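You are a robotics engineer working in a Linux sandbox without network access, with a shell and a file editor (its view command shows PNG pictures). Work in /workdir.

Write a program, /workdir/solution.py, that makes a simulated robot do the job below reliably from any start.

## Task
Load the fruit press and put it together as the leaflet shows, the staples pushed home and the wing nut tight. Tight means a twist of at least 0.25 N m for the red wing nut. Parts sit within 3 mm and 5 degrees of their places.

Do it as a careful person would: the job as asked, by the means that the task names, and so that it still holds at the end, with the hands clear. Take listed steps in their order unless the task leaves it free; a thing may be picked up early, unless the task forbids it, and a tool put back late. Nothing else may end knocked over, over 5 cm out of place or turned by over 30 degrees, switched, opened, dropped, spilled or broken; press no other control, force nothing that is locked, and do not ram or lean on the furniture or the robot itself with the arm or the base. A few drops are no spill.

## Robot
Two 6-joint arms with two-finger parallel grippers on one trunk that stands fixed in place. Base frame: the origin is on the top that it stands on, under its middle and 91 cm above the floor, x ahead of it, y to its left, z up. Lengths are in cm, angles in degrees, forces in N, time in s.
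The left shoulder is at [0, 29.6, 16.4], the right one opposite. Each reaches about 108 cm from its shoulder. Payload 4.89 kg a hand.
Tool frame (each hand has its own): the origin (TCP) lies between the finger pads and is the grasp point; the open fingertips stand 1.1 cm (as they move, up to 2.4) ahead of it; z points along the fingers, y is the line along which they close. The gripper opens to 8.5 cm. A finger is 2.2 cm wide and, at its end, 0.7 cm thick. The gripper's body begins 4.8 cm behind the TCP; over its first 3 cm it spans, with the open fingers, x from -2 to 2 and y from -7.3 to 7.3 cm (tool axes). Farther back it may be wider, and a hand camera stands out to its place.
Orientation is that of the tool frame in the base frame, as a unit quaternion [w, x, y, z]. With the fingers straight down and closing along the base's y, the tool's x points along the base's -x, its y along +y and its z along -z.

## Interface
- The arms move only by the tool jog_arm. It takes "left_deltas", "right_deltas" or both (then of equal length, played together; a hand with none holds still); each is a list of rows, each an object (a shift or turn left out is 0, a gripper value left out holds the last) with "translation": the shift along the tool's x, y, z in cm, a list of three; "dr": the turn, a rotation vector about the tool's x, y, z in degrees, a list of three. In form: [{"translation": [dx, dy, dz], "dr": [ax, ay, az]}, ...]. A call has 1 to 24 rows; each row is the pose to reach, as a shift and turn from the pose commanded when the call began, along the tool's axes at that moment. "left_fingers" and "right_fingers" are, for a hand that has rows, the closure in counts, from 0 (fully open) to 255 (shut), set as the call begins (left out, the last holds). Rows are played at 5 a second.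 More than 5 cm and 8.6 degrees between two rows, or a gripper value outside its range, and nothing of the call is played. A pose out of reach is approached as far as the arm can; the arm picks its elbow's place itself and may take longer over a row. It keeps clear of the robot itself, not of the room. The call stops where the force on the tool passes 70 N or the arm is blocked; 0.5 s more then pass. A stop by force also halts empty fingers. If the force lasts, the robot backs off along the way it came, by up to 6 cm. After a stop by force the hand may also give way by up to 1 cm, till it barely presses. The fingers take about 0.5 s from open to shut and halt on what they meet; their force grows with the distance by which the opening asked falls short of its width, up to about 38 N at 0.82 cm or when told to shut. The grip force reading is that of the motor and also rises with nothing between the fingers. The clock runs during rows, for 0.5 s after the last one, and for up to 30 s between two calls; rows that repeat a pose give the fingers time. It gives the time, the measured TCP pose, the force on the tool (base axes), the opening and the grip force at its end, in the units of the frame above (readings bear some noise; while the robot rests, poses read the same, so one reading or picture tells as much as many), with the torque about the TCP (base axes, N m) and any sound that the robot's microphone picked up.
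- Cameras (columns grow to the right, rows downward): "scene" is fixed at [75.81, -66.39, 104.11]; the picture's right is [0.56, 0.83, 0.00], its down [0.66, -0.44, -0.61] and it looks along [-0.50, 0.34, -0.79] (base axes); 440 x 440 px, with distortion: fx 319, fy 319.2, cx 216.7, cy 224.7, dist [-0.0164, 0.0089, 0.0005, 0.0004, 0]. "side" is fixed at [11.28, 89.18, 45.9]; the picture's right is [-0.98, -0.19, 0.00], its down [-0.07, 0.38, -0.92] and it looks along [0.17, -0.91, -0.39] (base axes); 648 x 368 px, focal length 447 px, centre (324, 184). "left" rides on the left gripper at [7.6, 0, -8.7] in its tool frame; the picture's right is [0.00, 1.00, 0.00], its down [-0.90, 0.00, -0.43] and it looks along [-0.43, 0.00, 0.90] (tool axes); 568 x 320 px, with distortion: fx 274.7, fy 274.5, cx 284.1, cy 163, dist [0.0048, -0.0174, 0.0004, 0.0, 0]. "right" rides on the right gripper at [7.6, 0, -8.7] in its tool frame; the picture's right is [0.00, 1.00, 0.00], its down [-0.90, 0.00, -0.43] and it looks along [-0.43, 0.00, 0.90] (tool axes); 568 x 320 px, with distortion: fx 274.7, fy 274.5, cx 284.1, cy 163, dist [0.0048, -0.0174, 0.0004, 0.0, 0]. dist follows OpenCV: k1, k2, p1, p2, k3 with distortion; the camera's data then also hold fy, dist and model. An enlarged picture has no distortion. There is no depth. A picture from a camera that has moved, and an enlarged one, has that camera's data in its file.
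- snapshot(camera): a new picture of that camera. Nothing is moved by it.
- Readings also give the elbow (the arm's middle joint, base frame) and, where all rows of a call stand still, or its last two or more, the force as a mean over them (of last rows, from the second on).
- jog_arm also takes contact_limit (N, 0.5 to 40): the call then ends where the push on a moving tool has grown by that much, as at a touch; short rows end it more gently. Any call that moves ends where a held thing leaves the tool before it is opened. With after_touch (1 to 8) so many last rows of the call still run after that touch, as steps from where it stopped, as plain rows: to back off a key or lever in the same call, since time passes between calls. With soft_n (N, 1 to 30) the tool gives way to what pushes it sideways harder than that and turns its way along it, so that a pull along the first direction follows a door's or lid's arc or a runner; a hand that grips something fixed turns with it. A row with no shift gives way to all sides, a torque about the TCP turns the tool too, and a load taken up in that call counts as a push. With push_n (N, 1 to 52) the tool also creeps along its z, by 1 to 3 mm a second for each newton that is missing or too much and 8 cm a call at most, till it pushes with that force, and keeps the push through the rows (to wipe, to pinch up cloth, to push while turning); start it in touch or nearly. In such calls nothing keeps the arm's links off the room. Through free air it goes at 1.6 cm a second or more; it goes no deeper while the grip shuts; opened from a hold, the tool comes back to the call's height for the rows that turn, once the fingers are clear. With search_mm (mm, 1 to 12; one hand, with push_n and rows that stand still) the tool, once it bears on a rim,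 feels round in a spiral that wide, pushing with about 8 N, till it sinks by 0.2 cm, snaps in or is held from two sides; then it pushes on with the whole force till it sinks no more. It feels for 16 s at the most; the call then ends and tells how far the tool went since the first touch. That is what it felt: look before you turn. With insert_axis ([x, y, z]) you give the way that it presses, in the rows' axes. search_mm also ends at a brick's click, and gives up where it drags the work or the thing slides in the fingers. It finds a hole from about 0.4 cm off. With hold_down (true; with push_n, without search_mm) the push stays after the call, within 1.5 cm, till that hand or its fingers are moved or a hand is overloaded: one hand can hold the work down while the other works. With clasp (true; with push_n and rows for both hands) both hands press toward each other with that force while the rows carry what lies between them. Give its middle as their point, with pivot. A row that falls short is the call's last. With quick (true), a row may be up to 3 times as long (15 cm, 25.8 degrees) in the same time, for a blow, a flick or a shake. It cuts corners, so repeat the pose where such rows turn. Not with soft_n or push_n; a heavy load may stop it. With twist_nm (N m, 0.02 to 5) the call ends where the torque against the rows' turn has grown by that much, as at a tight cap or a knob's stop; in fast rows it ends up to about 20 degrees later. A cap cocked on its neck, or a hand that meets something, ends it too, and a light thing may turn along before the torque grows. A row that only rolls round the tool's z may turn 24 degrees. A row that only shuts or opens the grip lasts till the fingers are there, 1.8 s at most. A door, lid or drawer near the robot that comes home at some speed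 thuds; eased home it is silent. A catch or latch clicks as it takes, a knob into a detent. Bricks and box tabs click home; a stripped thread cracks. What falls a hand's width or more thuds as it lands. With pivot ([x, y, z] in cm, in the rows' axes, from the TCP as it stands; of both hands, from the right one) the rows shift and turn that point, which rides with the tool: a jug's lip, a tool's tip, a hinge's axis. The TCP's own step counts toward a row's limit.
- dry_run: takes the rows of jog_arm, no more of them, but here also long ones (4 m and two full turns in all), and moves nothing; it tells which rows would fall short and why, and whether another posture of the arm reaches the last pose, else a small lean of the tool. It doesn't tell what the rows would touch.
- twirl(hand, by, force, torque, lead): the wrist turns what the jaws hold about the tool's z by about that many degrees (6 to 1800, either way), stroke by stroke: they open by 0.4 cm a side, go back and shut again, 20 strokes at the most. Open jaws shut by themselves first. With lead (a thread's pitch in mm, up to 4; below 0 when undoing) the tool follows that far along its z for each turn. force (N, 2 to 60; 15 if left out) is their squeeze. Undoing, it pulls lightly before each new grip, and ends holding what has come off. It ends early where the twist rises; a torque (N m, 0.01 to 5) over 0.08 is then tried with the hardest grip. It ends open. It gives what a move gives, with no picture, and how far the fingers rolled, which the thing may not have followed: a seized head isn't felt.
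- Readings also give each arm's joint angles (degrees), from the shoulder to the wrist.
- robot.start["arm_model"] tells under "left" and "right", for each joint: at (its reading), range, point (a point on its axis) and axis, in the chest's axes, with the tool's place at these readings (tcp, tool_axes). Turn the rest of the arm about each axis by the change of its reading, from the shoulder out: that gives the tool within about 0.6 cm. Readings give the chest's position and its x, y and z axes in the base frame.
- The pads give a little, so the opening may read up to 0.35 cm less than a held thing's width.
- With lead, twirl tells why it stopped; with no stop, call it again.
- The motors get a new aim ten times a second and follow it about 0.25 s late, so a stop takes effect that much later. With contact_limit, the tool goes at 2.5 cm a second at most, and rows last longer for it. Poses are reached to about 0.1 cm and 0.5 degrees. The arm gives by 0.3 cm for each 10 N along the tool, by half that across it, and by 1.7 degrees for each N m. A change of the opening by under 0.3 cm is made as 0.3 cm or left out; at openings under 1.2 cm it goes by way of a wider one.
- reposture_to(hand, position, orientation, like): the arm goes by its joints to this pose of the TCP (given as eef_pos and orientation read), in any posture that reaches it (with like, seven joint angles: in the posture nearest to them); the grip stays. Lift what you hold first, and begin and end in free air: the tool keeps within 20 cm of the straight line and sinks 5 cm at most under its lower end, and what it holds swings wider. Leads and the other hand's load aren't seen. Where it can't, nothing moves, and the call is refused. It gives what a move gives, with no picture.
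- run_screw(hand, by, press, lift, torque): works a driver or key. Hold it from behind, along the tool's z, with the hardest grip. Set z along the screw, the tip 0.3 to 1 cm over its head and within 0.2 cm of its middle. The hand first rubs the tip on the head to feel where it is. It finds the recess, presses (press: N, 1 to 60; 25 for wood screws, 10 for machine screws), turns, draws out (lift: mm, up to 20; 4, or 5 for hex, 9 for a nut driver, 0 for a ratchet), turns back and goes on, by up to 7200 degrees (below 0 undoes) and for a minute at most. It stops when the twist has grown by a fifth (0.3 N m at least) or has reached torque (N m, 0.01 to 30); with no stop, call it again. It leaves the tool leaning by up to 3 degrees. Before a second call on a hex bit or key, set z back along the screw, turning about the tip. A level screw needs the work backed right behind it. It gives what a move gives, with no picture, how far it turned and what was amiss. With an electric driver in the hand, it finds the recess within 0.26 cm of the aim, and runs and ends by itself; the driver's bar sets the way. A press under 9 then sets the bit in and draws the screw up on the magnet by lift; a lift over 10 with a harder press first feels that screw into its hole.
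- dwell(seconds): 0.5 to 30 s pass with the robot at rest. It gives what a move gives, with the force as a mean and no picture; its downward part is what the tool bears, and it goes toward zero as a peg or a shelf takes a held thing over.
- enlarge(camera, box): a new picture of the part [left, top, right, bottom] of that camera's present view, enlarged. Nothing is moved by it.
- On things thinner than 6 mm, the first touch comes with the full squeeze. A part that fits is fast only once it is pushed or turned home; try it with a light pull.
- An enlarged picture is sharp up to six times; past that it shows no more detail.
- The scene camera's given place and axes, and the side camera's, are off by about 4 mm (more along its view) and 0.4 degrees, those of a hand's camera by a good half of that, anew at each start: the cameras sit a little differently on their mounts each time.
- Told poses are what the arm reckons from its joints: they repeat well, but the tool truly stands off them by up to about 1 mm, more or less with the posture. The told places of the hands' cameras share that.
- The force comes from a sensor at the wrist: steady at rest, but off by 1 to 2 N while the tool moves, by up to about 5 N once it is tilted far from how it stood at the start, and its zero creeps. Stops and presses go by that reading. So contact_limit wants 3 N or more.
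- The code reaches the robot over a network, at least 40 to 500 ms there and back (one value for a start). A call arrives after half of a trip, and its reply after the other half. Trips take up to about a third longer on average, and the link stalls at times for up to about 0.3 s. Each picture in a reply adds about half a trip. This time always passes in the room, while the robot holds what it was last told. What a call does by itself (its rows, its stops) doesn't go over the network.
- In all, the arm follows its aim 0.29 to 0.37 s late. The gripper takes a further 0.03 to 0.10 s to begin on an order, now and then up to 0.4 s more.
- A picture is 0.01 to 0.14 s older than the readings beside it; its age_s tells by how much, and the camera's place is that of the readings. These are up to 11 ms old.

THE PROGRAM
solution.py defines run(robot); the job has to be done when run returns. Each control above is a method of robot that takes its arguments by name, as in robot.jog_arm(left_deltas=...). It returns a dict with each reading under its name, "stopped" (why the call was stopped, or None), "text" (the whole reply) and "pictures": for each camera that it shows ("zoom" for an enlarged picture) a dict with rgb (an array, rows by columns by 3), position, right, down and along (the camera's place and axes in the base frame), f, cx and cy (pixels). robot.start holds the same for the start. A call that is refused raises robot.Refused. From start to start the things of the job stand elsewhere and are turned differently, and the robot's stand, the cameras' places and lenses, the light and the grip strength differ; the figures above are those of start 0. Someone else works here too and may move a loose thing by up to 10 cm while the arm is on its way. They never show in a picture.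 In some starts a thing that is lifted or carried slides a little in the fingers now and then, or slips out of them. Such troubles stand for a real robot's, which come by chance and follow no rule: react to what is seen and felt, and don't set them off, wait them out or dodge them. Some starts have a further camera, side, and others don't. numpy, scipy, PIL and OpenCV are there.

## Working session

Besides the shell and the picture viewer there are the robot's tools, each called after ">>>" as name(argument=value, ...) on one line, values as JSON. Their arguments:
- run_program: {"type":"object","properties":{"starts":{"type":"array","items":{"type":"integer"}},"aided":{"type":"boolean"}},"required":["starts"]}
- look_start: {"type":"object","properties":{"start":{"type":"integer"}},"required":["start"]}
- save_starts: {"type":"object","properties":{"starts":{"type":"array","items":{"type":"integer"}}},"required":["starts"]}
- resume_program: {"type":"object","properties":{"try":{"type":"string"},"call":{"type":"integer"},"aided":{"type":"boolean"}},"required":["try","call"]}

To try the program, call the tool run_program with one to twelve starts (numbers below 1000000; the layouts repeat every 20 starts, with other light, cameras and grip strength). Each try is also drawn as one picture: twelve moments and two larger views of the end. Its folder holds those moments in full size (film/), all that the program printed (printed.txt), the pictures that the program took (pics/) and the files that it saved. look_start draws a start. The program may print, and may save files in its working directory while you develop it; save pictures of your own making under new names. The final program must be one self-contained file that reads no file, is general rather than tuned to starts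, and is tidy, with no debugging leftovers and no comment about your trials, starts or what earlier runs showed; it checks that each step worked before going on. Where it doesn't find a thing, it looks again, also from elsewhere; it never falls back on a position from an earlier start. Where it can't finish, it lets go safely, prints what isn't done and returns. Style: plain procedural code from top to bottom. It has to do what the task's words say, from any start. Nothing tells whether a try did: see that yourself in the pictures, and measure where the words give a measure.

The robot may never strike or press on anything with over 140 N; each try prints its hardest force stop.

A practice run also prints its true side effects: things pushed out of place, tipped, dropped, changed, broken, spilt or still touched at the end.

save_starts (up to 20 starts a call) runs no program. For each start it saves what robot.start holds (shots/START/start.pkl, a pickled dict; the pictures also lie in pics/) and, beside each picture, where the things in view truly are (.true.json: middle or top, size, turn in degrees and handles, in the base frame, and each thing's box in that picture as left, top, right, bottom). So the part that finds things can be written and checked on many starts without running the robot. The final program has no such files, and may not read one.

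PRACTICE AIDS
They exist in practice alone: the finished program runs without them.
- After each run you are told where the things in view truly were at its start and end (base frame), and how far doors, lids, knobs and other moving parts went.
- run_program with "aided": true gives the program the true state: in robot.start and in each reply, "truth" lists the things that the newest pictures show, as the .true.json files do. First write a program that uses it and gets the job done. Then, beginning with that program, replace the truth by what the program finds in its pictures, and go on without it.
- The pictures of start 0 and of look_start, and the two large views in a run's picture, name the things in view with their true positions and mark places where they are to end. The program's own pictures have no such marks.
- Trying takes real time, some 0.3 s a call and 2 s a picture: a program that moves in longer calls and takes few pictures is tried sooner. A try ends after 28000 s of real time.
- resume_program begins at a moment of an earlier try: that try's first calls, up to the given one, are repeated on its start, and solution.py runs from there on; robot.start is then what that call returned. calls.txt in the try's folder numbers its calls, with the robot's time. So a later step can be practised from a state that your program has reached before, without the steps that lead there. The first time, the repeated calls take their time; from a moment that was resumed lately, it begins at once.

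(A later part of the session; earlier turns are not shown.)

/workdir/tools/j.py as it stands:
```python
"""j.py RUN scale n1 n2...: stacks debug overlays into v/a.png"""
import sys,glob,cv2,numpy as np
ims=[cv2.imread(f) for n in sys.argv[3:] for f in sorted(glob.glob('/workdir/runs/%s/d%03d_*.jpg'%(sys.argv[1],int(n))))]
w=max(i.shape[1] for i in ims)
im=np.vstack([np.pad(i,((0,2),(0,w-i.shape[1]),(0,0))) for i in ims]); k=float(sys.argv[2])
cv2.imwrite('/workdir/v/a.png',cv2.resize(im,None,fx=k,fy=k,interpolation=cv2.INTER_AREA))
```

>>> run_program(starts=[20,23,26,31], aided=true)

```text
start 20: the program ran to its end; ended at 1268 s after 581 calls; force stops 0; side effects: none; picture: runs/010_start20/film.png
truly, at the start (base frame, cm): fruit press pan middle [37.4, -0.8, 9.5], turned -88.0 degrees; press basket half middle [48.0, 35.0, 5.5], turned -88.0 degrees; basket staple middle [25.4, 31.3, 4.0], turned -93.0 degrees; apple pulp bag middle [36.4, -49.4, 2.6], turned -1.0 degrees; half moon board middle [17.9, -33.1, 2.2], turned -46.0 degrees; pressing block middle [37.9, 41.2, 2.0], turned 111.0 degrees; press basket half middle [34.3, 26.3, 5.5], turned -93.0 degrees; basket staple middle [25.7, 36.3, 4.0], turned -93.0 degrees; apple pulp bag middle [35.1, -20.6, 3.8], turned -112.0 degrees; half moon board middle [17.1, -9.6, 1.4], turned -68.0 degrees; pressing block middle [13.5, 15.1, 1.2], turned -93.0 degrees; pressure plate middle [23.1, -47.3, 2.0], turned -12.0 degrees; brass thrust washer middle [34.1, -42.0, 2.2], turned -89.0 degrees; red wing nut middle [34.0, -35.2, 2.7], turned 1.0 degrees; fruit press leaflet middle [62.2, -1.5, 13.3], turned -92.0 degrees; dark press board middle [35.5, -31.5, 1.6], turned -89.0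 degrees
truly, at the end (base frame, cm): fruit press pan middle [37.4, -0.8, 9.5], turned -88.0 degrees; press basket half middle [35.1, -0.5, 8.3], turned 91.0 degrees; basket staple middle [25.4, 31.3, 4.0], turned -93.0 degrees; apple pulp bag middle [42.0, -0.7, 6.6], turned -88.0 degrees; half moon board middle [17.9, -33.1, 2.2], turned -47.0 degrees; pressing block middle [37.9, 41.2, 2.0], turned 111.0 degrees; press basket half middle [42.2, -0.5, 8.3], turned -89.0 degrees; basket staple middle [38.6, -2.7, 9.7], turned -149.0 degrees; apple pulp bag middle [35.4, -0.9, 6.6], turned 91.0 degrees; half moon board middle [17.1, -9.6, 1.4], turned -68.0 degrees; pressing block middle [38.5, 1.7, 10.4], turned 92.0 degrees; pressure plate middle [38.7, -0.8, 12.7], turned -96.0 degrees; brass thrust washer middle [38.7, -0.9, 14.1], turned -53.0 degrees; red wing nut middle [28.9, -35.1, 3.0], turned -63.0 degrees; dark press board middle [35.5, -31.6, 1.6], turned -89.0 degrees
[190] the half 2 has turned too far in the fingers
[273]    push touch z 0.03 [-0.2  0.4  0.2] None
[275]    push 10 z 0.03 [-1.2 -0.3  8.8] None
[277]    push 18 z 0.02 [-1.3  1.  17.5] None
[279]    push 28 z -0.13 [-2.6  2.3 26.1] None
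[281]    push 40 z -0.84 [-3.2  3.8 38.9] None
[288] the staple 1 does not sit well
[323]    push touch z 2.25 [1.3 0.3 1.4] None
[325]    push search z 2.24 [0.7 0.4 1.1] None
[327]    push 10 z 2.24 [ 0.8 -1.6  9.8] None
[329]    push 18 z 2.20 [ 0.8 -6.8 16.8] None
[331]    push 28 z 1.26 [ 1.4  1.3 14.1] None
[333]    push 40 z 1.09 [ -1.7 -22.5  32.1] None
[340] the staple 1 does not sit well
[349] no clear way for the left arm
[354] no clear way for the left arm
[360] no clear way for the left arm
[368] no clear way for the left arm
[405] the block 1 does not sit well
[412] there is no way to take the block 1
[417] there is no way to take the block 1
[421] there is no way to take the block 1
[458] the plate does not sit well
[472] the fingers did not close on the plate as they should
[491] the fingers did not close on the plate as they should
[509] the fingers did not close on the plate as they should
[549] the washer does not sit well
[555] there is no way to take the washer
[559] there is no way to take the washer
[563] there is no way to take the washer
[577] the right arm fell short (stopped in row 8 (right hand): the held thing left the tool; the commanded pose is now the measured one)
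[581] the nut is not where it was seen
[581] the press is put together

start 23: the program ran to its end; ended at 659 s after 288 calls; force stops 0; side effects: none; picture: runs/010_start23/film.png
truly, at the start (base frame, cm): fruit press pan middle [37.2, -0.9, 9.5], turned -91.0 degrees; press basket half middle [47.8, 29.2, 5.1], turned -32.0 degrees; basket staple middle [24.0, 32.1, 4.0], turned -90.0 degrees; apple pulp bag middle [35.0, -16.0, 3.5], turned -173.0 degrees; half moon board middle [42.1, -49.7, 1.4], turned -171.0 degrees; pressing block middle [26.7, 45.6, 1.2], turned -57.0 degrees; press basket half middle [33.0, 27.6, 5.5], turned -90.0 degrees; basket staple middle [24.0, 37.1, 4.0], turned -90.0 degrees; apple pulp bag middle [13.8, -2.4, 2.6], turned 7.0 degrees; half moon board middle [12.4, -25.9, 1.4], turned 48.0 degrees; pressing block middle [12.8, 24.0, 1.2], turned -5.0 degrees; pressure plate middle [50.7, -38.7, 2.4], turned 159.0 degrees; brass thrust washer middle [34.3, -41.8, 2.2], turned -90.0 degrees; red wing nut middle [34.3, -35.0, 2.7], turned 0.0 degrees; fruit press leaflet middle [65.9, -1.1, 13.3], turned -90.0 degrees; dark press board middle [35.8, -31.4, 1.6], turned -90.0 degrees
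truly, at the end (base frame, cm): fruit press pan middle [37.2, -0.9, 9.5], turned -91.0 degrees; press basket half middle [47.8, 29.2, 5.1], turned -32.0 degrees; basket staple middle [24.0, 32.1, 4.0], turned -90.0 degrees; apple pulp bag middle [41.8, -1.0, 6.6], turned -91.0 degrees; half moon board middle [42.1, -49.7, 1.4], turned -171.0 degrees; pressing block middle [26.7, 45.6, 1.2], turned -57.0 degrees; press basket half middle [34.8, -0.9, 8.3], turned 89.0 degrees; basket staple middle [24.0, 37.1, 4.0], turned -90.0 degrees; apple pulp bag middle [35.1, -0.8, 6.6], turned 90.0 degrees; half moon board middle [12.4, -25.9, 1.4], turned 48.0 degrees; pressing block middle [12.8, 24.0, 1.2], turned -5.0 degrees; pressure plate middle [50.7, -38.7, 2.4], turned 159.0 degrees; brass thrust washer middle [34.3, -41.8, 2.2], turned -90.0 degrees; red wing nut middle [34.3, -35.0, 2.7], turned 0.0 degrees; dark press board middle [35.8, -31.4, 1.6], turned -90.0 degrees; fruit press leaflet middle [65.9, -1.1, 13.3], turned -90.0 degrees
[143] the half 1 is not where it was seen
[218] a half is not to be seen
[253] a half is not to be seen
[288] a half is not to be seen
[288] left undone from the half on

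start 26: the program ran to its end; ended at 764 s after 333 calls; force stops 0; side effects: none; picture: runs/010_start26/film.png
truly, at the start (base frame, cm): fruit press pan middle [30.0, 3.5, 9.5], turned -90.0 degrees; press basket half middle [45.6, 40.4, 5.2], turned 143.0 degrees; basket staple middle [20.0, 39.1, 4.0], turned -86.0 degrees; apple pulp bag middle [41.2, -15.0, 3.8], turned 59.0 degrees; half moon board middle [19.9, -18.3, 2.6], turned 176.0 degrees; pressing block middle [26.5, 50.5, 1.2], turned 104.0 degrees; press basket half middle [29.4, 35.2, 5.5], turned -86.0 degrees; basket staple middle [19.7, 44.1, 4.0], turned -86.0 degrees; apple pulp bag middle [31.9, -19.5, 3.8], turned -90.0 degrees; half moon board middle [9.1, -29.1, 1.4], turned -176.0 degrees; pressing block middle [40.7, 22.6, 2.4], turned -164.0 degrees; pressure plate middle [48.6, -30.8, 1.8], turned 59.0 degrees; brass thrust washer middle [28.5, -36.9, 2.2], turned -90.0 degrees; red wing nut middle [28.5, -30.1, 2.7], turned 0.0 degrees; fruit press leaflet middle [59.2, 4.9, 13.3], turned -89.0 degrees; tulip bunch middle [96.1, 3.5, 21.7], turned -90.0 degrees
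truly, at the end (base frame, cm): fruit press pan middle [30.0, 3.5, 9.5], turned -90.0 degrees; press basket half middle [34.9, 3.6, 8.3], turned -90.0 degrees; basket staple middle [20.0, 39.1, 4.0], turned -86.0 degrees; apple pulp bag middle [27.8, 3.5, 6.6], turned 89.0 degrees; half moon board middle [19.9, -18.3, 2.6], turned 176.0 degrees; pressing block middle [26.5, 50.5, 1.2], turned 104.0 degrees; press basket half middle [27.6, 3.5, 8.3], turned 90.0 degrees; basket staple middle [19.7, 44.1, 4.0], turned -86.0 degrees; apple pulp bag middle [34.5, 3.5, 6.6], turned -91.0 degrees; half moon board middle [9.1, -29.1, 1.4], turned -176.0 degrees; pressing block middle [40.7, 22.6, 2.4], turned -164.0 degrees; pressure plate middle [48.6, -30.8, 1.8], turned 59.0 degrees; brass thrust washer middle [28.5, -36.9, 2.2], turned -90.0 degrees; red wing nut middle [28.5, -30.1, 2.7], turned 0.0 degrees; beech press board middle [30.3, 35.2, 1.9], turned -86.0 degrees; island near top drawer middle [20.5, 30.3, -14.7], slid to 0.0 (shut 0.0, open 48.2)
truly, parts that move: island near top drawer slides from 0 (shut) to 482 (open) mm: 0 at the start, 0 to 0 on the way, 0 at the end
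[219] the half 2 does not go down to its seat
[293] the staple 1 has been moved
[295] no clear way for the right arm
[297] no clear way for the right arm
[299] no clear way for the right arm
[301] no clear way for the right arm
[303] no clear way for the right arm
[305] no clear way for the right arm
[307] no clear way for the right arm
[309] no clear way for the right arm
[311] no clear way for the right arm
[313] no clear way for the right arm
[315] no clear way for the right arm
[317] no clear way for the right arm
[319] no clear way for the right arm
[321] no clear way for the right arm
[323] no clear way for the right arm
[325] no clear way for the right arm
[327] no clear way for the right arm
[329] no clear way for the right arm
[331] no clear way for the right arm
[333] the press is put together

start 31: the program ran to its end; ended at 985 s after 533 calls; force stops 0; side effects: fpress moon1 is still touched; picture: runs/010_start31/film.png
truly, at the start (base frame, cm): fruit press pan middle [32.9, 0.7, 9.5], turned -94.0 degrees; press basket half middle [50.9, 34.4, 5.1], turned 26.0 degrees; basket staple middle [23.3, 34.4, 4.0], turned -83.0 degrees; apple pulp bag middle [44.7, -33.4, 3.8], turned -83.0 degrees; half moon board middle [24.4, -22.2, 2.6], turned 66.0 degrees; pressing block middle [22.4, 31.1, 2.4], turned -81.0 degrees; press basket half middle [32.9, 31.2, 5.5], turned -83.0 degrees; basket staple middle [22.6, 39.4, 4.0], turned -83.0 degrees; apple pulp bag middle [39.9, -18.6, 3.8], turned 160.0 degrees; half moon board middle [15.1, -30.3, 1.4], turned 92.0 degrees; pressing block middle [16.1, -1.8, 1.2], turned 172.0 degrees; pressure plate middle [55.1, -29.2, 1.2], turned -166.0 degrees; brass thrust washer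 middle [33.5, -41.9, 2.2], turned -90.0 degrees; red wing nut middle [33.5, -35.1, 2.7], turned 0.0 degrees; fruit press leaflet middle [62.7, -0.1, 13.3], turned -88.0 degrees; dark press board middle [35.0, -31.5, 1.6], turned -90.0 degrees
truly, at the end (base frame, cm): fruit press pan middle [32.9, 0.7, 9.5], turned -94.0 degrees; press basket half middle [37.7, 0.2, 8.3], turned -94.0 degrees; basket staple middle [34.6, 8.6, 11.7], turned 82.0 degrees; apple pulp bag middle [30.8, 0.8, 6.6], turned 86.0 degrees; half moon board middle [37.5, 0.3, 10.6], turned -94.0 degrees; pressing block middle [22.4, 31.1, 2.4], turned -81.0 degrees; press basket half middle [30.3, 0.9, 8.3], turned 86.0 degrees; basket staple middle [22.6, 39.4, 4.0], turned -83.0 degrees; apple pulp bag middle [37.4, 0.3, 6.6], turned -95.0 degrees; half moon board middle [30.6, 1.0, 22.9], turned 87.0 degrees; pressing block middle [16.1, -1.8, 1.2], turned 172.0 degrees; pressure plate middle [55.1, -29.2, 1.2], turned -166.0 degrees; brass thrust washer middle [33.5, -41.9, 2.2], turned -90.0 degrees; red wing nut middle [33.5, -35.1, 2.7], turned 0.0 degrees; dark press board middle [35.0, -31.5, 1.6], turned -90.0 degrees; fruit press leaflet middle [62.5, -1.1, 13.3], turned -88.0 degrees
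truly, parts that move: island near top drawer slides from 0 (shut) to 482 (open) mm: 0 at the start, 0 to 0 on the way, 0 at the end
[108] the bag 1 does not go down to its seat
[211] the half 1 has turned too far in the fingers
[269] the half 2 has been moved
[377]    push touch z 0.16 [ 0.5 -0.3  1.4] None
[379]    push 10 z 0.16 [-0.2 -0.2  7.7] None
[381]    push 18 z 0.13 [-1.6  0.3 16.6] None
[383]    push 28 z -0.04 [-1.4  2.  27. ] None
[385]    push 40 z -0.90 [ 0.3  2.8 31.4] None
[392] the staple 1 does not sit well
[423]    push touch z 0.03 [ 0.5 -0.8  0.8] None
[425]    push 10 z 0.03 [-1.3  0.6  8.4] None
[427]    push 18 z 0.03 [-2.9  2.  16.2] None
[429]    push 28 z -0.18 [-1.8  2.5 26.6] None
[431]    push 40 z -0.99 [-3.   4.5 40.7] None
[438] the staple 1 does not sit well
[532] the moon 2 does not go down to its seat
(robot)
  File "solution.py", line 1604, in build
    recover(robot)
    ~~~~~~~^^^^^^^
  File "solution.py", line 1577, in recover
    set_down(robot, hand, HELD[hand]['origin'])
    ~~~~~~~~^^^^^^^^^^^^^^^^^^^^^^^^^^^^^^^^^^^
  File "solution.py", line 1350, in set_down
    travel(robot, hand, tool_for(hand, lifted(goal, THINGS[name]['kind'], 11)))
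    ~~~~~~^^^^^^^^^^^^^^^^^^^^^^^^^^^^^^^^^^^^^^^^^^^^^^^^^^^^^^^^^^^^^^^^^^^^^
  File "solution.py", line 1700, in travel
    try: _travel(robot,hand,goal,gap)
         ~~~~~~~^^^^^^^^^^^^^^^^^^^^^
  File "solution.py", line 782, in travel
    raise Trouble('no clear way for the %s arm' % hand)
<run_path>.Trouble: no clear way for the left arm
```

```bash
cd /workdir; cat > tools/lg.sh <<'EOF'
#!/bin/bash
# lg.sh RUN from to [grep -v pattern]: log lines between two call numbers, shortened
awk -v a=$2 -v b=$3 '{n=substr($1,2)+0; if (substr($1,1,1)=="[" && n>=a && n<=b) print}' /workdir/runs/$1/log.txt | grep -vE "${4:-stock| pan |agreement}" | sed -E 's/ +/ /g; s/\[ /[/g; s/ \]/]/g; s/true yaw/ty/; s/; the commanded.*//; s/stopped in row//' | cut -c1-${5:-200}
EOF
chmod +x tools/lg.sh; tools/lg.sh 010_start20 60 290
```

```text
[64 176s] examine bag 1 2 0.74 [35.08 -20.6 3.77] yaw -112.0 tilt 0.8 | err [-0.02 -0. -0.03] ty -112 tilt 0
[64 176s] take bag 1 right 60 tip [-2.2 3.32 2.06] tilt 25 open 6.4
[72 193s] held bag 1 1 0.70 gap 4.55 slip [-0.11 0.08 0.07] [0.39 -0.48 0.05] [35.08 -20.76 13.62] yaw -112.3 tilt 0.6 | err [-0.02 -0.16 -0.08] ty -113 tilt 0
[79 206s] held bag 1 2 0.69 gap 4.55 slip [-0.02 0.1 -0.08] [0.71 0.41 0.26] [34.71 -1.1 24.14] yaw 91.4 tilt 0.8 | err [-0.09 -0. 0.04] ty 91 tilt 1
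[83 217s] held bag 1 2 0.73 gap 4.55 slip [-0.01 0.12 -0.06] [0.92 0.34 0.37] [34.72 -1.03 7.59] yaw 91.2 tilt 0.2 | err [-0.08 -0.03 -0.01] ty 91 tilt 0
[85 222s] touch 0.06 [0.7 0.7 -1.2]
[87 222s] held bag 1 2 0.74 gap 4.55 slip [-0.03 0.13 -0.03] [1.03 0.34 0.3] [35.3 -1. 6.63] yaw 91.2 tilt 0.2 | err [-0.1 -0.1 0.03] ty 91 tilt 0
[87 222s] seat bag 1 0.74 off 0.08 0.3 [0.05 0.06 4.05] [35.3 -1. 6.63] yaw 91.2 tilt 0.2 | err [-0.1 -0.1 0.03] ty 91 tilt 0
[93 227s] seat bag 1 0.72 off 0.16 0.3 [0.14 0.09 3.96] [35.3 -1.05 6.56] yaw 91.4 tilt 0.2 | err [-0.1 -0.05 -0.04] ty 91 tilt 0
[93 227s] === state bag 2
[100 245s] examine bag 2 2 0.69 [36.44 -49.39 2.56] yaw -0.5 tilt 0.7 | err [0.04 0.01 -0.04] ty -1 tilt 0
[100 245s] take bag 2 right 60 tip [2.2 3.32 1.88] tilt 15 open 6.4
[109 264s] held bag 2 1 0.71 gap 4.55 slip [-0.01 0.02 0.06] [-0.21 -0.15 0.11] [36.36 -49.4 13.63] yaw -0.7 tilt 0.3 | err [-0.04 0. -0.07] ty -1 tilt 0
[117 278s] held bag 2 2 0.68 gap 4.55 slip [0.06 -0. -0.05] [-0.47 -0.09 -0.03] [42.53 -0.74 24.17] yaw -88.3 tilt 0.4 | err [0.03 0.06 0.07] ty -88 tilt 1
[121 289s] held bag 2 2 0.75 gap 4.55 slip [0.1 0.01 -0.05] [-0.27 -0.3 -0.11] [42.35 -0.68 7.57] yaw -88.1 tilt 0.4 | err [-0.05 0.12 0.07] ty -88 tilt 0
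[124 292s] STOP right  9 (right hand): the force on the tool changed by as muc F [-0.3, 0.8, -1.6] T [-0.16, -0.03, 0.02] gap 4.55
[124 295s] touch 0.09 [-0.3 0.8 -1.6]
[126 295s] held bag 2 2 0.74 gap 4.55 slip [0.1 0.01 -0.07] [-0.17 -0.34 -0.28] [41.94 -0.67 6.69] yaw -88.0 tilt 0.1 | err [-0.06 0.03 0.09] ty -88 tilt 0
[126 295s] seat bag 2 0.74 off 0.11 0.2 [0.04 0.05 4.1] [41.94 -0.67 6.69] yaw -88.0 tilt 0.1 | err [-0.06 0.03 0.09] ty -88 tilt 0
[132 300s] seat bag 2 0.77 off 0.06 0.7 [0.02 -0.06 4.08] [41.95 -0.7 6.64] yaw -87.9 tilt 0.7 | err [-0.05 0. 0.04] ty -88 tilt 0
[132 300s] === state half 1
[137 314s] examine half 1 2 0.72 [47.97 35.02 5.38] yaw -88.2 tilt 0.2 | err [-0.03 0.02 -0.12] ty -88 tilt 0
[137 314s] take half 1 left 60 tip [-1.64 6.34 6.28] tilt 20 open 2.6
[145 329s] held half 1 1 0.65 gap 0.76 slip [0.07 -0.04 -0.06] [1.1 0.56 -3.25] [47.89 35.04 15.29] yaw -85.0 tilt 0.1 | err [-0.01 0.14 -0.01] ty -85 tilt 1
[154 348s] held half 1 2 0.68 gap 0.76 slip [-0.05 0.12 -0.11] [1.24 0.59 -2.74] [34.26 -0.91 25.82] yaw 91.6 tilt 0.5 | err [-0.14 -0.01 0.02] ty 92 tilt 1
[158 359s] held half 1 2 0.67 gap 0.76 slip [-0.14 0.12 -0.05] [1.54 0.97 -2.86] [34.35 -0.84 9.33] yaw 91.7 tilt 0.0 | err [-0.05 -0.04 -0.07] ty 92 tilt 0
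[161 366s] touch 0.02 [1.4 0.6 -1.1]
[163 366s] held half 1 2 0.67 gap 0.76 slip [-0.13 0.12 -0.01] [1.88 0.89 -2.82] [34.95 -0.88 8.26] yaw 91.8 tilt 0.6 | err [-0.05 0.02 -0.14] ty 92 tilt 0
[163 366s] seat half 1 0.67 off 0.04 0.7 [-0.07 0.05 4.05] [34.95 -0.88 8.26] yaw 91.8 tilt 0.6 | err [-0.05 0.02 -0.14] ty 92 tilt 0
[169 371s] seat half 1 0.71 off 0.15 0.3 [-0.02 0.03 3.86] [34.95 -0.91 8.1] yaw 91.8 tilt 0.2 | err [-0.15 -0.01 -0.2] ty 92 tilt 0
[169 371s] === state half 2
[175 388s] examine half 2 2 0.70 [34.28 26.29 5.35] yaw -93.4 tilt 0.2 | err [-0.02 -0.01 -0.15] ty -93 tilt 0
[175 388s] take half 2 left 60 tip [1.64 6.34 6.28] tilt 20 open 2.6
[183 406s] held half 2 1 0.70 gap 0.76 slip [0.15 -0.02 0.02] [1.81 -0.36 2.82] [34.26 26.53 15.34] yaw -96.7 tilt 1.0 | err [-0.04 0.13 -0.06] ty -97 tilt 1
[190 415s] held half 2 2 0.67 gap 0.73 slip [0.31 0.01 0.05] [1.54 -4.54 2.06] [42.76 -0.9 25.61] yaw -87.9 tilt 3.8 | err [-0.04 0.1 -0.09] ty -89 tilt 4
[190 415s] PRINT the half 2 has turned too far in the fingers
[194 422s] held half 2 1 0.67 gap 0.73 slip [0.24 -0.03 0.04] [1.77 -4.85 2.75] [34.25 26.29 15.34] yaw -94.5 tilt 0.6 | err [-0.05 0.09 -0.06] ty -94 tilt 0
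[197 430s] STOP left  7 (left hand): the force on the tool changed by as much F [0.7, 0.3, -0.6] T [-0.05, 0.06, 0.0] gap 0.73
[197 432s] touch 0.16 [0.7 0.3 -0.6]
[201 440s] === state half 2
[206 450s] examine half 2 2 0.69 [34.32 26.2 5.41] yaw -93.6 tilt 0.3 | err [0.02 -0. -0.09] ty -94 tilt 0
[206 450s] take half 2 left 60 tip [1.64 6.34 6.28] tilt 20 open 2.6
[214 469s] held half 2 1 0.69 gap 0.76 slip [0.12 -0.03 0.04] [1.81 -0.23 2.77] [34.26 26.45 15.25] yaw -96.8 tilt 0.8 | err [-0.04 0.05 -0.15] ty -97 tilt 1
[221 478s] held half 2 2 0.68 gap 0.76 slip [0.18 0.01 0.] [1.88 -0.25 2.28] [42.86 -0.66 25.76] yaw -88.1 tilt 0.3 | err [-0.04 0.14 -0.14] ty -89 tilt 0
[225 489s] held half 2 2 0.62 gap 0.76 slip [0.11 0.01 0.04] [1.65 -0.16 2.61] [42.84 -0.86 9.4] yaw -88.7 tilt 0.4 | err [0.04 0.04 -0.1] ty -89 tilt 0
[228 495s] touch -0.02 [0.8 0.5 -1.3]
[230 495s] held half 2 2 0.59 gap 0.76 slip [0.11 0.02 0.04] [1.72 -0.12 2.37] [42.3 -0.79 8.24] yaw -88.3 tilt 0.3 | err [0. 0.01 -0.16] ty -89 tilt 1
[230 495s] seat half 2 0.59 off 0.01 0.4 [0.01 -0.02 4.] [42.3 -0.79 8.24] yaw -88.3 tilt 0.3 | err [0. 0.01 -0.16] ty -89 tilt 1
[236 500s] seat half 2 0.61 off 0.11 0.6 [0.08 0.06 3.87] [42.31 -0.81 8.15] yaw -88.4 tilt 0.6 | err [0.01 -0.01 -0.15] ty -89 tilt 0
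[236 500s] === state staple 1
[243 519s] examine staple 1 2 0.78 [25.66 36.29 3.9] yaw 86.6 tilt 1.1 | err [-0.04 -0.01 -0.1] ty -93 tilt 0
[243 519s] take staple 1 right 160 tip [0. 0. 3.55] tilt 0 open 2.8
[256 552s] held staple 1 1 0.67 gap 0.99 slip [-0.16 -0.02 0.05] [0.03 -0.2 0.23] [25.84 36.23 13.34] yaw 86.7 tilt 0.8 | err [0.14 -0.07 -0.16] ty -93 tilt 1
[266 572s] held staple 1 2 0.73 gap 0.99 slip [-0.02 0. -0.13] [-0.08 -0.32 0.53] [38.46 7.37 24.09] yaw -90.3 tilt 0.3 | err [-0.04 -0.03 -0.01] ty 90 tilt 0
[270 580s] held staple 1 2 0.74 gap 0.99 slip [-0.01 -0.01 -0.1] [-0.34 -0.43 0.68] [38.43 7.26 14.56] yaw -90.1 tilt 0.4 | err [-0.07 -0.04 -0.04] ty 91 tilt 0
[273 587s] touch 0.03 [-0.2 0.4 0.2]
[273 587s] PRINT push touch z 0.03 [-0.2 0.4 0.2] None
[273 587s] [38.38 7.31 11.7] yaw -90.1 tilt 0.3 | err [-0.02 0.01 0.] ty 91 tilt 0 | [34.95 -0.96 8.1] yaw 91.7 tilt 0.2 | err [-0.15 -0.06 -0.2] true yaw 92 tilt 0 [42.35 -0.84 8.15] yaw -88.4 tilt 0
[275 590s] PRINT push 10 z 0.03 [-1.2 -0.3 8.8] None
[275 590s] [38.42 7.39 11.7] yaw -90.1 tilt 0.3 | err [0.02 -0.01 0.] ty 91 tilt 0 | [34.95 -0.96 8.1] yaw 91.7 tilt 0.2 | err [-0.05 -0.06 -0.2] true yaw 91 tilt 0 [42.35 -0.84 8.15] yaw -88.4 tilt 0
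[277 592s] PRINT push 18 z 0.02 [-1.3 1. 17.5] None
[277 592s] [38.43 7.42 11.69] yaw -90.1 tilt 0.3 | err [0.03 0.02 -0.01] ty 91 tilt 0 | [34.95 -0.96 8.1] yaw 91.7 tilt 0.2 | err [-0.05 -0.16 -0.2] true yaw 91 tilt 0 [42.35 -0.84 8.15] yaw -88.4 til
[279 595s] PRINT push 28 z -0.13 [-2.6 2.3 26.1] None
[279 595s] [38.5 7.48 11.54] yaw -90.1 tilt 0.5 | err [0. -0.02 -0.16] ty 91 tilt 0 | [34.95 -0.96 8.1] yaw 91.7 tilt 0.2 | err [-0.05 -0.16 -0.3] true yaw 91 tilt 1 [42.35 -0.84 8.15] yaw -88.4 tilt 
[281 598s] PRINT push 40 z -0.84 [-3.2 3.8 38.9] None
[281 598s] [38.58 7.62 10.83] yaw -90.2 tilt 0.4 | err [0.08 0.02 -0.87] ty 90 tilt 0 | [34.95 -0.96 8.1] yaw 91.7 tilt 0.2 | err [0.05 -0.26 -0.4] true yaw 90 tilt 2 [42.35 -0.84 8.15] yaw -88.4 tilt
[288 603s] seat staple 1 0.41 off 0.97 18.7 [-8.29 -0.01 8.32] [38.52 7.44 10.71] yaw -107.1 tilt 2.6 | err [0.02 0.34 -0.99] ty 91 tilt 0
[288 603s] PRINT the staple 1 does not sit well
[290 609s] === state staple 1
```

```bash
cd /workdir && tools/lg.sh 010_start20 340 600 'stock| pan |agreement|held|STOP' 210
```

```text
[340 704s] seat staple 1 0.35 off 2.53 10.3 [5.64 0.64 10.12] [39.13 -6.64 12.51] yaw 83.8 tilt 7.1 | err [0.43 -3.94 2.81] ty -142 tilt 90
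[340 704s] PRINT the staple 1 does not sit well
[342 710s] === state moon 1
[348 728s] examine moon 1 2 0.82 [17.95 -33.14 2.19] yaw -46.4 tilt 7.4 | err [0.05 -0.04 -0.01] ty -46 tilt 8
[348 728s] detour moon 1 ('left', array([38.27, 25. , 1.2]))
[348 728s] take moon 1 left 110 tip [-1.5 3.17 2.13] tilt 40 open 3.2
[349 747s] travel failed [-60. -20. 100. 79.9 90. -29.9] [83.73 31.87 103.45 171.67 119.01 25.58] [-22.57 -93.14 -25.42] time: 746.7 left_eef_pos: [34.63, 64.79, 38.92] left_orientation: [-0.001, -0.26, 0.966, 
[349 747s] PRINT no clear way for the left arm
[349 747s] === state moon 1
[353 756s] examine moon 1 2 0.84 [17.94 -33.13 2.17] yaw -46.3 tilt 7.5 | err [0.04 -0.03 -0.03] ty -46 tilt 8
[353 756s] detour moon 1 ('left', array([38.27, 25. , 1.2]))
[353 756s] take moon 1 left 110 tip [-1.5 3.17 2.13] tilt 40 open 3.2
[354 775s] travel failed [-60. -20. 100. 79.9 90. -29.9] [83.8 31.92 103.34 171.49 119.2 25.68] [-22.58 -93.16 -25.42] time: 775.0 left_eef_pos: [34.62, 64.8, 38.92] left_orientation: [-0.001, -0.26, 0.966, 0.0
[354 775s] PRINT no clear way for the left arm
[354 775s] === state moon 1
[358 784s] examine moon 1 2 0.84 [17.94 -33.16 2.14] yaw -46.2 tilt 7.7 | err [0.04 -0.06 -0.06] ty -46 tilt 8
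[358 784s] detour moon 1 ('left', array([40. , 25.46, 1.2]))
[358 784s] take moon 1 left 160 tip [-1.5 3.17 2.13] tilt 40 open 3.2
[360 805s] travel failed [-60. -20. 100. 79.9 90. -29.9] [83.9 32.03 103.29 171.63 119.42 -154.26] [-22.61 -93.21 -25.42] time: 805.2 left_eef_pos: [34.62, 64.81, 38.92] left_orientation: [-0.001, -0.26, 0.966,
[360 805s] PRINT no clear way for the left arm
[360 805s] === state moon 1
[366 818s] examine moon 1 2 0.84 [17.92 -33.17 2.12] yaw -46.2 tilt 7.6 | err [0.02 -0.07 -0.08] ty -46 tilt 8
[366 818s] detour moon 1 ('left', array([40. , 25.46, 1.2]))
[366 818s] take moon 1 left 160 tip [-1.5 3.17 2.13] tilt 40 open 3.2
[368 837s] travel failed [-60. -20. 100. 79.9 90. -29.9] [83.86 32. 103.28 171.57 119.31 -154.21] [-22.6 -93.22 -25.42] time: 837.4 left_eef_pos: [34.61, 64.81, 38.92] left_orientation: [-0.001, -0.26, 0.966, 0
[368 837s] PRINT no clear way for the left arm
[368 837s] === state block 1
[374 853s] examine block 1 2 0.83 [13.44 15.04 1.03] yaw 86.6 tilt 1.5 | err [-0.06 -0.06 -0.17] ty -93 tilt 0
[374 853s] take block 1 left 60 tip [0. -2.3 0.54] tilt 10 open 4.0
[397 896s] touch 0.05 [0.4 0.9 0.6]
[399 896s] seat block 1 0.67 off 0.09 0.4 [-2.41 0.01 12.03] [38.6 1.6 13.23] yaw -88.4 tilt 0.3 | err [-0. -0. -0.17] ty 91 tilt 0
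[405 901s] seat block 1 0.44 off 0.48 14.3 [-1.91 -0.28 11.67] [38.32 1.39 12.83] yaw -88.6 tilt 14.3 | err [-0.18 -0.21 2.43] ty 91 tilt 0
[405 901s] PRINT the block 1 does not sit well
[407 907s] === state block 1
[412 918s] examine block 1 2 0.53 [37.91 1.6 11.31] yaw -89.2 tilt 13.6 | err [-0.59 0. 0.91] ty 91 tilt 0
[412 918s] detour block 1 None
[412 918s] PRINT there is no way to take the block 1
[412 918s] === state block 1
[417 930s] examine block 1 2 0.71 [38.44 1.55 10.35] yaw -88.3 tilt 3.3 | err [-0.06 -0.05 -0.05] ty 91 tilt 0
[417 930s] detour block 1 None
[417 930s] PRINT there is no way to take the block 1
[417 930s] === state block 1
[421 939s] examine block 1 2 0.74 [38.41 1.53 10.31] yaw -88.3 tilt 2.1 | err [-0.09 -0.07 -0.09] ty 91 tilt 0
[421 939s] detour block 1 None
[421 939s] PRINT there is no way to take the block 1
[421 939s] === state plate
[426 953s] examine plate 2 0.81 [23.11 -47.37 1.95] yaw -3.3 tilt 11.4 | err [0.01 -0.07 -0.05] ty -12 tilt 11
[426 953s] take plate right 60 tip [0. 0. 1.38] tilt 20 open 5.2
[450 1002s] touch 0.05 [0. 0.8 -3.4]
[452 1002s] seat plate 0.68 off 0.06 0.6 [0.02 0.06 14.44] [38.63 -0.86 15.62] yaw -88.7 tilt 0.6 | err [0.03 -0.06 -0.08] ty -96 tilt 0
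[458 1007s] seat plate 0.35 off 0.77 3.4 [0.2 0.2 13.7] [38.78 -1.07 14.89] yaw -82.3 tilt 3.4 | err [0.18 -0.27 2.19] ty -96 tilt 6
[458 1007s] PRINT the plate does not sit well
[458 1007s] === state plate
[464 1021s] examine plate 2 0.33 [38.15 -1.47 15.07] yaw -77.3 tilt 13.3 | err [-0.45 -0.67 2.37] ty -96 tilt 6
[464 1021s] take plate left 60 tip [0. 0. 1.] tilt 0 open 5.2
[472 1043s] PRINT the fingers did not close on the plate as they should
[474 1048s] === state plate
[482 1069s] examine plate 2 0.40 [38.14 -1.84 15.4] yaw -77.1 tilt 21.2 | err [-0.56 -1.04 2.7] ty -96 tilt 6
[482 1069s] take plate left 60 tip [0. 0. 1.] tilt 0 open 5.2
[491 1091s] PRINT the fingers did not close on the plate as they should
[493 1096s] === state plate
[501 1114s] examine plate 2 0.36 [38.06 -2.01 15.79] yaw -77.0 tilt 20.5 | err [-0.64 -1.21 3.09] ty -96 tilt 6
[501 1114s] take plate left 60 tip [0. 0. 1.] tilt 0 open 5.2
[509 1136s] PRINT the fingers did not close on the plate as they should
[511 1141s] === state washer
[518 1156s] examine washer 2 0.78 [34.12 -41.99 2.18] yaw -4.0 tilt 0.3 | err [0.02 0.01 -0.02] ty -89 tilt 0
[518 1156s] take washer right 60 tip [0. 0. -0.3] tilt 0 open 5.4
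[541 1197s] touch 0.00 [0.3 1. -0.5]
[543 1197s] seat washer 0.69 off 0.05 0.4 [-0.03 0.03 16.78] [38.64 -0.81 16.98] yaw 31.7 tilt 0.4 | err [-0.06 -0.01 -0.02] ty -52 tilt 0
[549 1202s] seat washer 0.34 off 0.33 3.0 [0.09 -0.05 17.11] [38.58 -0.92 17.31] yaw 32.1 tilt 3.0 | err [-0.12 -0.02 3.21] ty -53 tilt 6
[549 1202s] PRINT the washer does not sit well
[549 1202s] === state washer
[555 1217s] examine washer 2 0.33 [38.88 -1.41 17.47] yaw 30.4 tilt 26.7 | err [0.18 -0.51 3.37] ty -53 tilt 6
[555 1217s] detour washer None
[555 1217s] PRINT there is no way to take the washer
[555 1217s] === state washer
[559 1225s] examine washer 2 0.29 [39.15 -2.08 16.83] yaw 26.6 tilt 38.5 | err [0.45 -1.18 2.73] ty -53 tilt 6
[559 1225s] detour washer None
[559 1225s] PRINT there is no way to take the washer
[559 1225s] === state washer
[563 1232s] examine washer 2 0.29 [39.19 -1.78 16.39] yaw 23.5 tilt 36.1 | err [0.49 -0.88 2.29] ty -53 tilt 6
[563 1232s] detour washer None
[563 1232s] PRINT there is no way to take the washer
[563 1232s] === state nut
[568 1244s] examine nut 2 0.78 [34.02 -35.19 2.69] yaw 0.8 tilt 0.1 | err [0.02 0.01 -0.01] ty 1 tilt 0
[568 1244s] take nut right 60 tip [0. 0. 0.8] tilt 0 open 5.1
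[577 1261s] travel failed [18.5 -7.9 115.6 107.3 90.7 96.5] [37.01 3.9 100.43 104.37 90.2 148.24] [-2.47 15.72 2.55] time: 1261.0 left_eef_pos: [34.64, 64.76, 38.88] left_orientation: [-0.001, -0.258, 0.966, -0
[577 1261s] === state nut
[581 1268s] PRINT the nut is not where it was seen
[581 1268s] PRINT the press is put together
[581 1268s] cpu 172
```

```bash
cd /workdir && tools/lg.sh 010_start31 60 135 'stock| pan |agreement' 170 | head -24;  tools/lg.sh 010_start31 255 275 'stock| pan ' 170; tools/lg.sh 010_start31 440 540 'stock| pan |agreement' 170
```

```text
[66 169s] examine bag 1 2 0.75 [44.65 -33.39 3.87] yaw -82.9 tilt 1.3 | err [-0.05 0.01 0.07] ty -83 tilt 0
[66 169s] take bag 1 right 60 tip [2.2 3.32 2.06] tilt 25 open 6.4
[75 187s] held bag 1 1 0.70 gap 4.56 slip [-0.14 0.03 0.03] [-0.16 0.23 0.36] [44.61 -33.31 13.66] yaw -83.6 tilt 0.7 | err [-0.09 0.09 0.06] ty -83 tilt 0
[83 197s] held bag 1 2 0.64 gap 4.56 slip [-0.12 0.04 0.09] [-0.16 -1.01 0.46] [37.94 0.28 24.1] yaw -94.4 tilt 1.0 | err [-0.06 0.08 0.1] ty -94 tilt 1
[87 207s] held bag 1 2 0.69 gap 4.56 slip [-0.08 0.03 -0.01] [-0.17 -1.37 0.86] [37.93 0.07 7.7] yaw -95.2 tilt 0.3 | err [-0.07 0.07 0.2] ty -94 tilt 1
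[89 209s] STOP right  10 (right hand): the force on the tool changed by as mu F [0.4, -0.4, -0.6] T [-0.06, 0.03, 0.03] gap 4.56
[89 212s] touch 0.17 [0.4 -0.4 -0.6]
[91 212s] held bag 1 2 0.69 gap 4.56 slip [-0.11 0.02 -0.02] [-0.27 -1.5 0.97] [37.54 0.25 6.82] yaw -94.2 tilt 0.9 | err [-0.06 0.05 0.22] ty -93 tilt 0
[91 212s] seat bag 1 0.69 off 0.24 0.9 [-0.03 0.05 4.23] [37.54 0.25 6.82] yaw -94.2 tilt 0.9 | err [-0.06 0.05 0.22] ty -93 tilt 0
[95 215s] STOP right  7 (right hand): the force on the tool changed by as muc F [0.4, -0.4, -0.6] T [-0.07, 0.04, 0.03] gap 4.56
[95 218s] touch 0.29 [0.4 -0.4 -0.6]
[97 218s] held bag 1 2 0.69 gap 4.56 slip [-0.1 -0. 0.02] [-0.42 -1.87 0.88] [37.52 0.29 6.87] yaw -94.2 tilt 0.5 | err [-0.08 0.09 0.17] ty -93 tilt 1
[100 220s] STOP right  11 (right hand): the force on the tool changed by as mu F [0.3, -0.4, -0.7] T [-0.04, 0.0, 0.02] gap 4.56
[100 223s] touch 0.30 [0.3 -0.4 -0.7]
[102 223s] held bag 1 2 0.70 gap 4.56 slip [-0.09 0.01 0.01] [-0.48 -1.97 0.93] [37.51 0.26 6.91] yaw -94.6 tilt 0.2 | err [0.01 0.06 0.21] ty -94 tilt 1
[105 226s] STOP right  11 (right hand): the force on the tool changed by as mu F [0.0, 0.3, -0.8] T [-0.14, 0.01, 0.01] gap 4.56
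[105 229s] touch 0.26 [0. 0.3 -0.8]
[107 229s] held bag 1 2 0.70 gap 4.56 slip [-0.09 0.01 0.01] [-0.51 -2.19 0.88] [37.52 0.27 6.87] yaw -94.6 tilt 0.5 | err [0.02 0.07 0.17] ty -93 tilt 1
[108 230s] PRINT the bag 1 does not go down to its seat
[111 237s] held bag 1 1 0.66 gap 4.56 slip [-0.13 0.04 0.12] [-0.46 -1.16 0.88] [44.65 -33.32 13.39] yaw -83.4 tilt 1.2 | err [-0.05 0.18 -0.01] ty -82 tilt 1
[114 244s] STOP right  10 (right hand): the force on the tool changed by as mu F [0.4, -0.5, -0.5] T [-0.06, 0.01, 0.01] gap 4.56
[114 246s] touch -0.01 [0.4 -0.5 -0.5]
[118 254s] === state bag 1
[123 265s] examine bag 1 2 0.76 [44.67 -33.46 3.85] yaw -81.9 tilt 1.3 | err [-0.03 0.14 0.05] ty -82 tilt 0
[255 509s] held half 1 2 0.74 gap 0.77 slip [-0.06 0.09 0.] [1.7 0.41 -3.09] [30.43 0.85 8.29] yaw 85.2 tilt 0.3 | err [-0.07 0.05 -0.01] ty 85 tilt 0
[255 509s] seat half 1 0.74 off 0.04 0.3 [0.05 0.01 4.04] [30.43 0.85 8.29] yaw 85.2 tilt 0.3 | err [-0.07 0.05 -0.01] ty 85 tilt 0
[261 514s] seat half 1 0.72 off 0.06 0.7 [0.08 0.05 4.02] [30.44 0.84 8.24] yaw 85.4 tilt 0.7 | err [-0.06 0.04 -0.06] ty 85 tilt 0
[261 514s] === state half 2
[267 529s] examine half 2 2 0.75 [50.92 34.46 5.06] yaw 25.9 tilt 6.9 | err [0.02 0.06 -0.04] ty 26 tilt 7
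[267 529s] take half 2 left 60 tip [1.64 6.34 6.28] tilt 20 open 2.6
[269 533s] agreement 0.06
[269 533s] PRINT the half 2 has been moved
[440 837s] === state moon 1
[446 852s] examine moon 1 2 0.85 [24.27 -22.16 2.7] yaw 65.4 tilt 1.5 | err [-0.13 0.04 0.1] ty 66 tilt 0
[446 852s] take moon 1 right 60 tip [0.5 3.17 1.97] tilt 30 open 3.2
[455 874s] held moon 1 1 0.71 gap 1.33 slip [-0.05 0.08 0.06] [-0.03 0.08 0.33] [24.27 -22.16 12.47] yaw 65.2 tilt 1.2 | err [-0.13 0.14 0.07] ty 66 tilt 0
[464 888s] held moon 1 2 0.79 gap 1.33 slip [-0.02 0.06 0.09] [0.16 -0.28 0.19] [37.86 0.26 22.79] yaw -93.9 tilt 0.3 | err [0.06 -0.14 -0.01] ty -94 tilt 1
[468 894s] held moon 1 2 0.80 gap 1.33 slip [-0.05 0.08 0.14] [0.61 0.07 -0.1] [38.03 0.14 14.58] yaw -94.6 tilt 0.5 | err [0.03 -0.06 -0.02] ty -95 tilt 1
[470 896s] STOP right  6 (right hand): the force on the tool changed by as muc F [0.7, -0.5, 0.5] T [-0.01, 0.09, 0.07] gap 1.33
[470 897s] touch 2.89 [0.7 -0.5 0.5]
[472 897s] held moon 1 2 0.77 gap 1.33 slip [-0.23 0.06 0.09] [0.52 4.08 0.21] [37.53 0.24 13.57] yaw -94.8 tilt 4.4 | err [0.03 -0.16 -0.03] ty -94 tilt 5
[476 905s] touch 0.08 [1.4 0.1 2.5]
[478 905s] held moon 1 2 0.65 gap 1.33 slip [-0.21 0.07 0.14] [0.88 4.23 -0.] [37.53 0.25 10.64] yaw -94.5 tilt 0.6 | err [0.03 -0.05 -0.06] ty -94 tilt 1
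[478 905s] seat moon 1 0.65 off 0.09 0.6 [-0. -0.05 9.28] [37.53 0.25 10.64] yaw -94.5 tilt 0.6 | err [0.03 -0.05 -0.06] ty -94 tilt 1
[484 909s] seat moon 1 0.72 off 0.11 0.5 [-0. -0.11 9.2] [37.49 0.28 10.56] yaw -94.4 tilt 0.4 | err [-0.01 -0.02 -0.04] ty -94 tilt 0
[484 909s] === state moon 2
[489 920s] examine moon 2 2 0.80 [15.02 -30.39 1.37] yaw 92.1 tilt 1.0 | err [-0.08 -0.09 -0.03] ty 92 tilt 0
[489 920s] take moon 2 left 110 tip [0.5 3.17 1.97] tilt 30 open 3.2
[501 948s] held moon 2 1 0.79 gap 1.33 slip [-0.08 0.03 0.02] [-0.43 -0.34 -0.15] [15.02 -30.45 12.48] yaw 92.1 tilt 1.2 | err [0.02 -0.15 -0.02] ty 92 tilt 0
[508 958s] held moon 2 2 0.76 gap 1.33 slip [-0.02 0. -0.13] [-0.37 -1.43 -0.11] [30.21 0.77 23.03] yaw 85.2 tilt 1.3 | err [0.01 -0.03 0.13] ty 85 tilt 1
[512 964s] held moon 2 2 0.79 gap 1.33 slip [-0.02 -0.01 -0.15] [-0.01 -1.46 0.31] [30.03 0.86 14.61] yaw 85.3 tilt 0.3 | err [-0.07 -0.04 0.11] ty 86 tilt 1
[514 966s] STOP left  4 (left hand): the force on the tool changed by as much F [0.6, -0.1, 0.6] T [0.09, 0.05, 0.0] gap 1.28
[514 967s] touch 3.30 [0.6 -0.1 0.6]
[516 967s] held moon 2 2 0.79 gap 1.28 slip [-0.08 -0.02 -0.16] [0.2 -0.38 0.52] [30.59 0.83 13.88] yaw 85.6 tilt 1.4 | err [-0.01 -0.07 0.08] ty 86 tilt 3
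[519 970s] STOP left  4 (left hand): the force on the tool changed by as much F [0.6, -0.2, 0.2] T [0.07, 0.05, 0.0] gap 1.28
[519 972s] touch 3.29 [0.6 -0.2 0.2]
[521 972s] held moon 2 2 0.77 gap 1.28 slip [-0.19 -0.01 -0.17] [0.38 1.34 0.62] [30.51 0.78 13.89] yaw 85.8 tilt 1.7 | err [-0.09 -0.12 0.19] ty 87 tilt 4
[524 974s] STOP left  5 (left hand): the force on the tool changed by as much F [0.7, -0.2, 0.0] T [0.07, 0.05, 0.0] gap 1.33
[524 976s] touch 3.22 [0.7 -0.2 0.]
[526 976s] held moon 2 2 0.78 gap 1.33 slip [-0.37 0.01 -0.18] [0.64 4.68 0.8] [30.62 0.81 13.82] yaw 85.1 tilt 3.1 | err [-0.08 -0.09 0.12] ty 86 tilt 6
[529 979s] STOP left  4 (left hand): the force on the tool changed by as much F [0.9, 0.0, 0.4] T [0.08, 0.07, -0.01] gap 1.28
[529 980s] touch 3.13 [0.9 0. 0.4]
[531 980s] held moon 2 2 0.79 gap 1.28 slip [-0.43 0.01 -0.2] [0.71 6.49 0.73] [30.53 0.9 13.7] yaw 86.1 tilt 2.1 | err [-0.07 -0.1 0.1] ty 87 tilt 4
[532 982s] PRINT the moon 2 does not go down to its seat
[533 985s] travel failed [23.3 -17.5 128.1 124. 58. -65.8] [67.48 24.86 106.86 165.66 78.08 -15.54] [-15.64 -31.2 -10.65] time: 984.6 left_eef_pos: [30.92, 2.76, 25.47] l
[533 985s] Traceback (most recent call last):
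[533 985s] cpu 132
```

```bash
cd /workdir && python3 tools/j.py 010_start31 1.25 91 472 516
```

```text
(no output)
```

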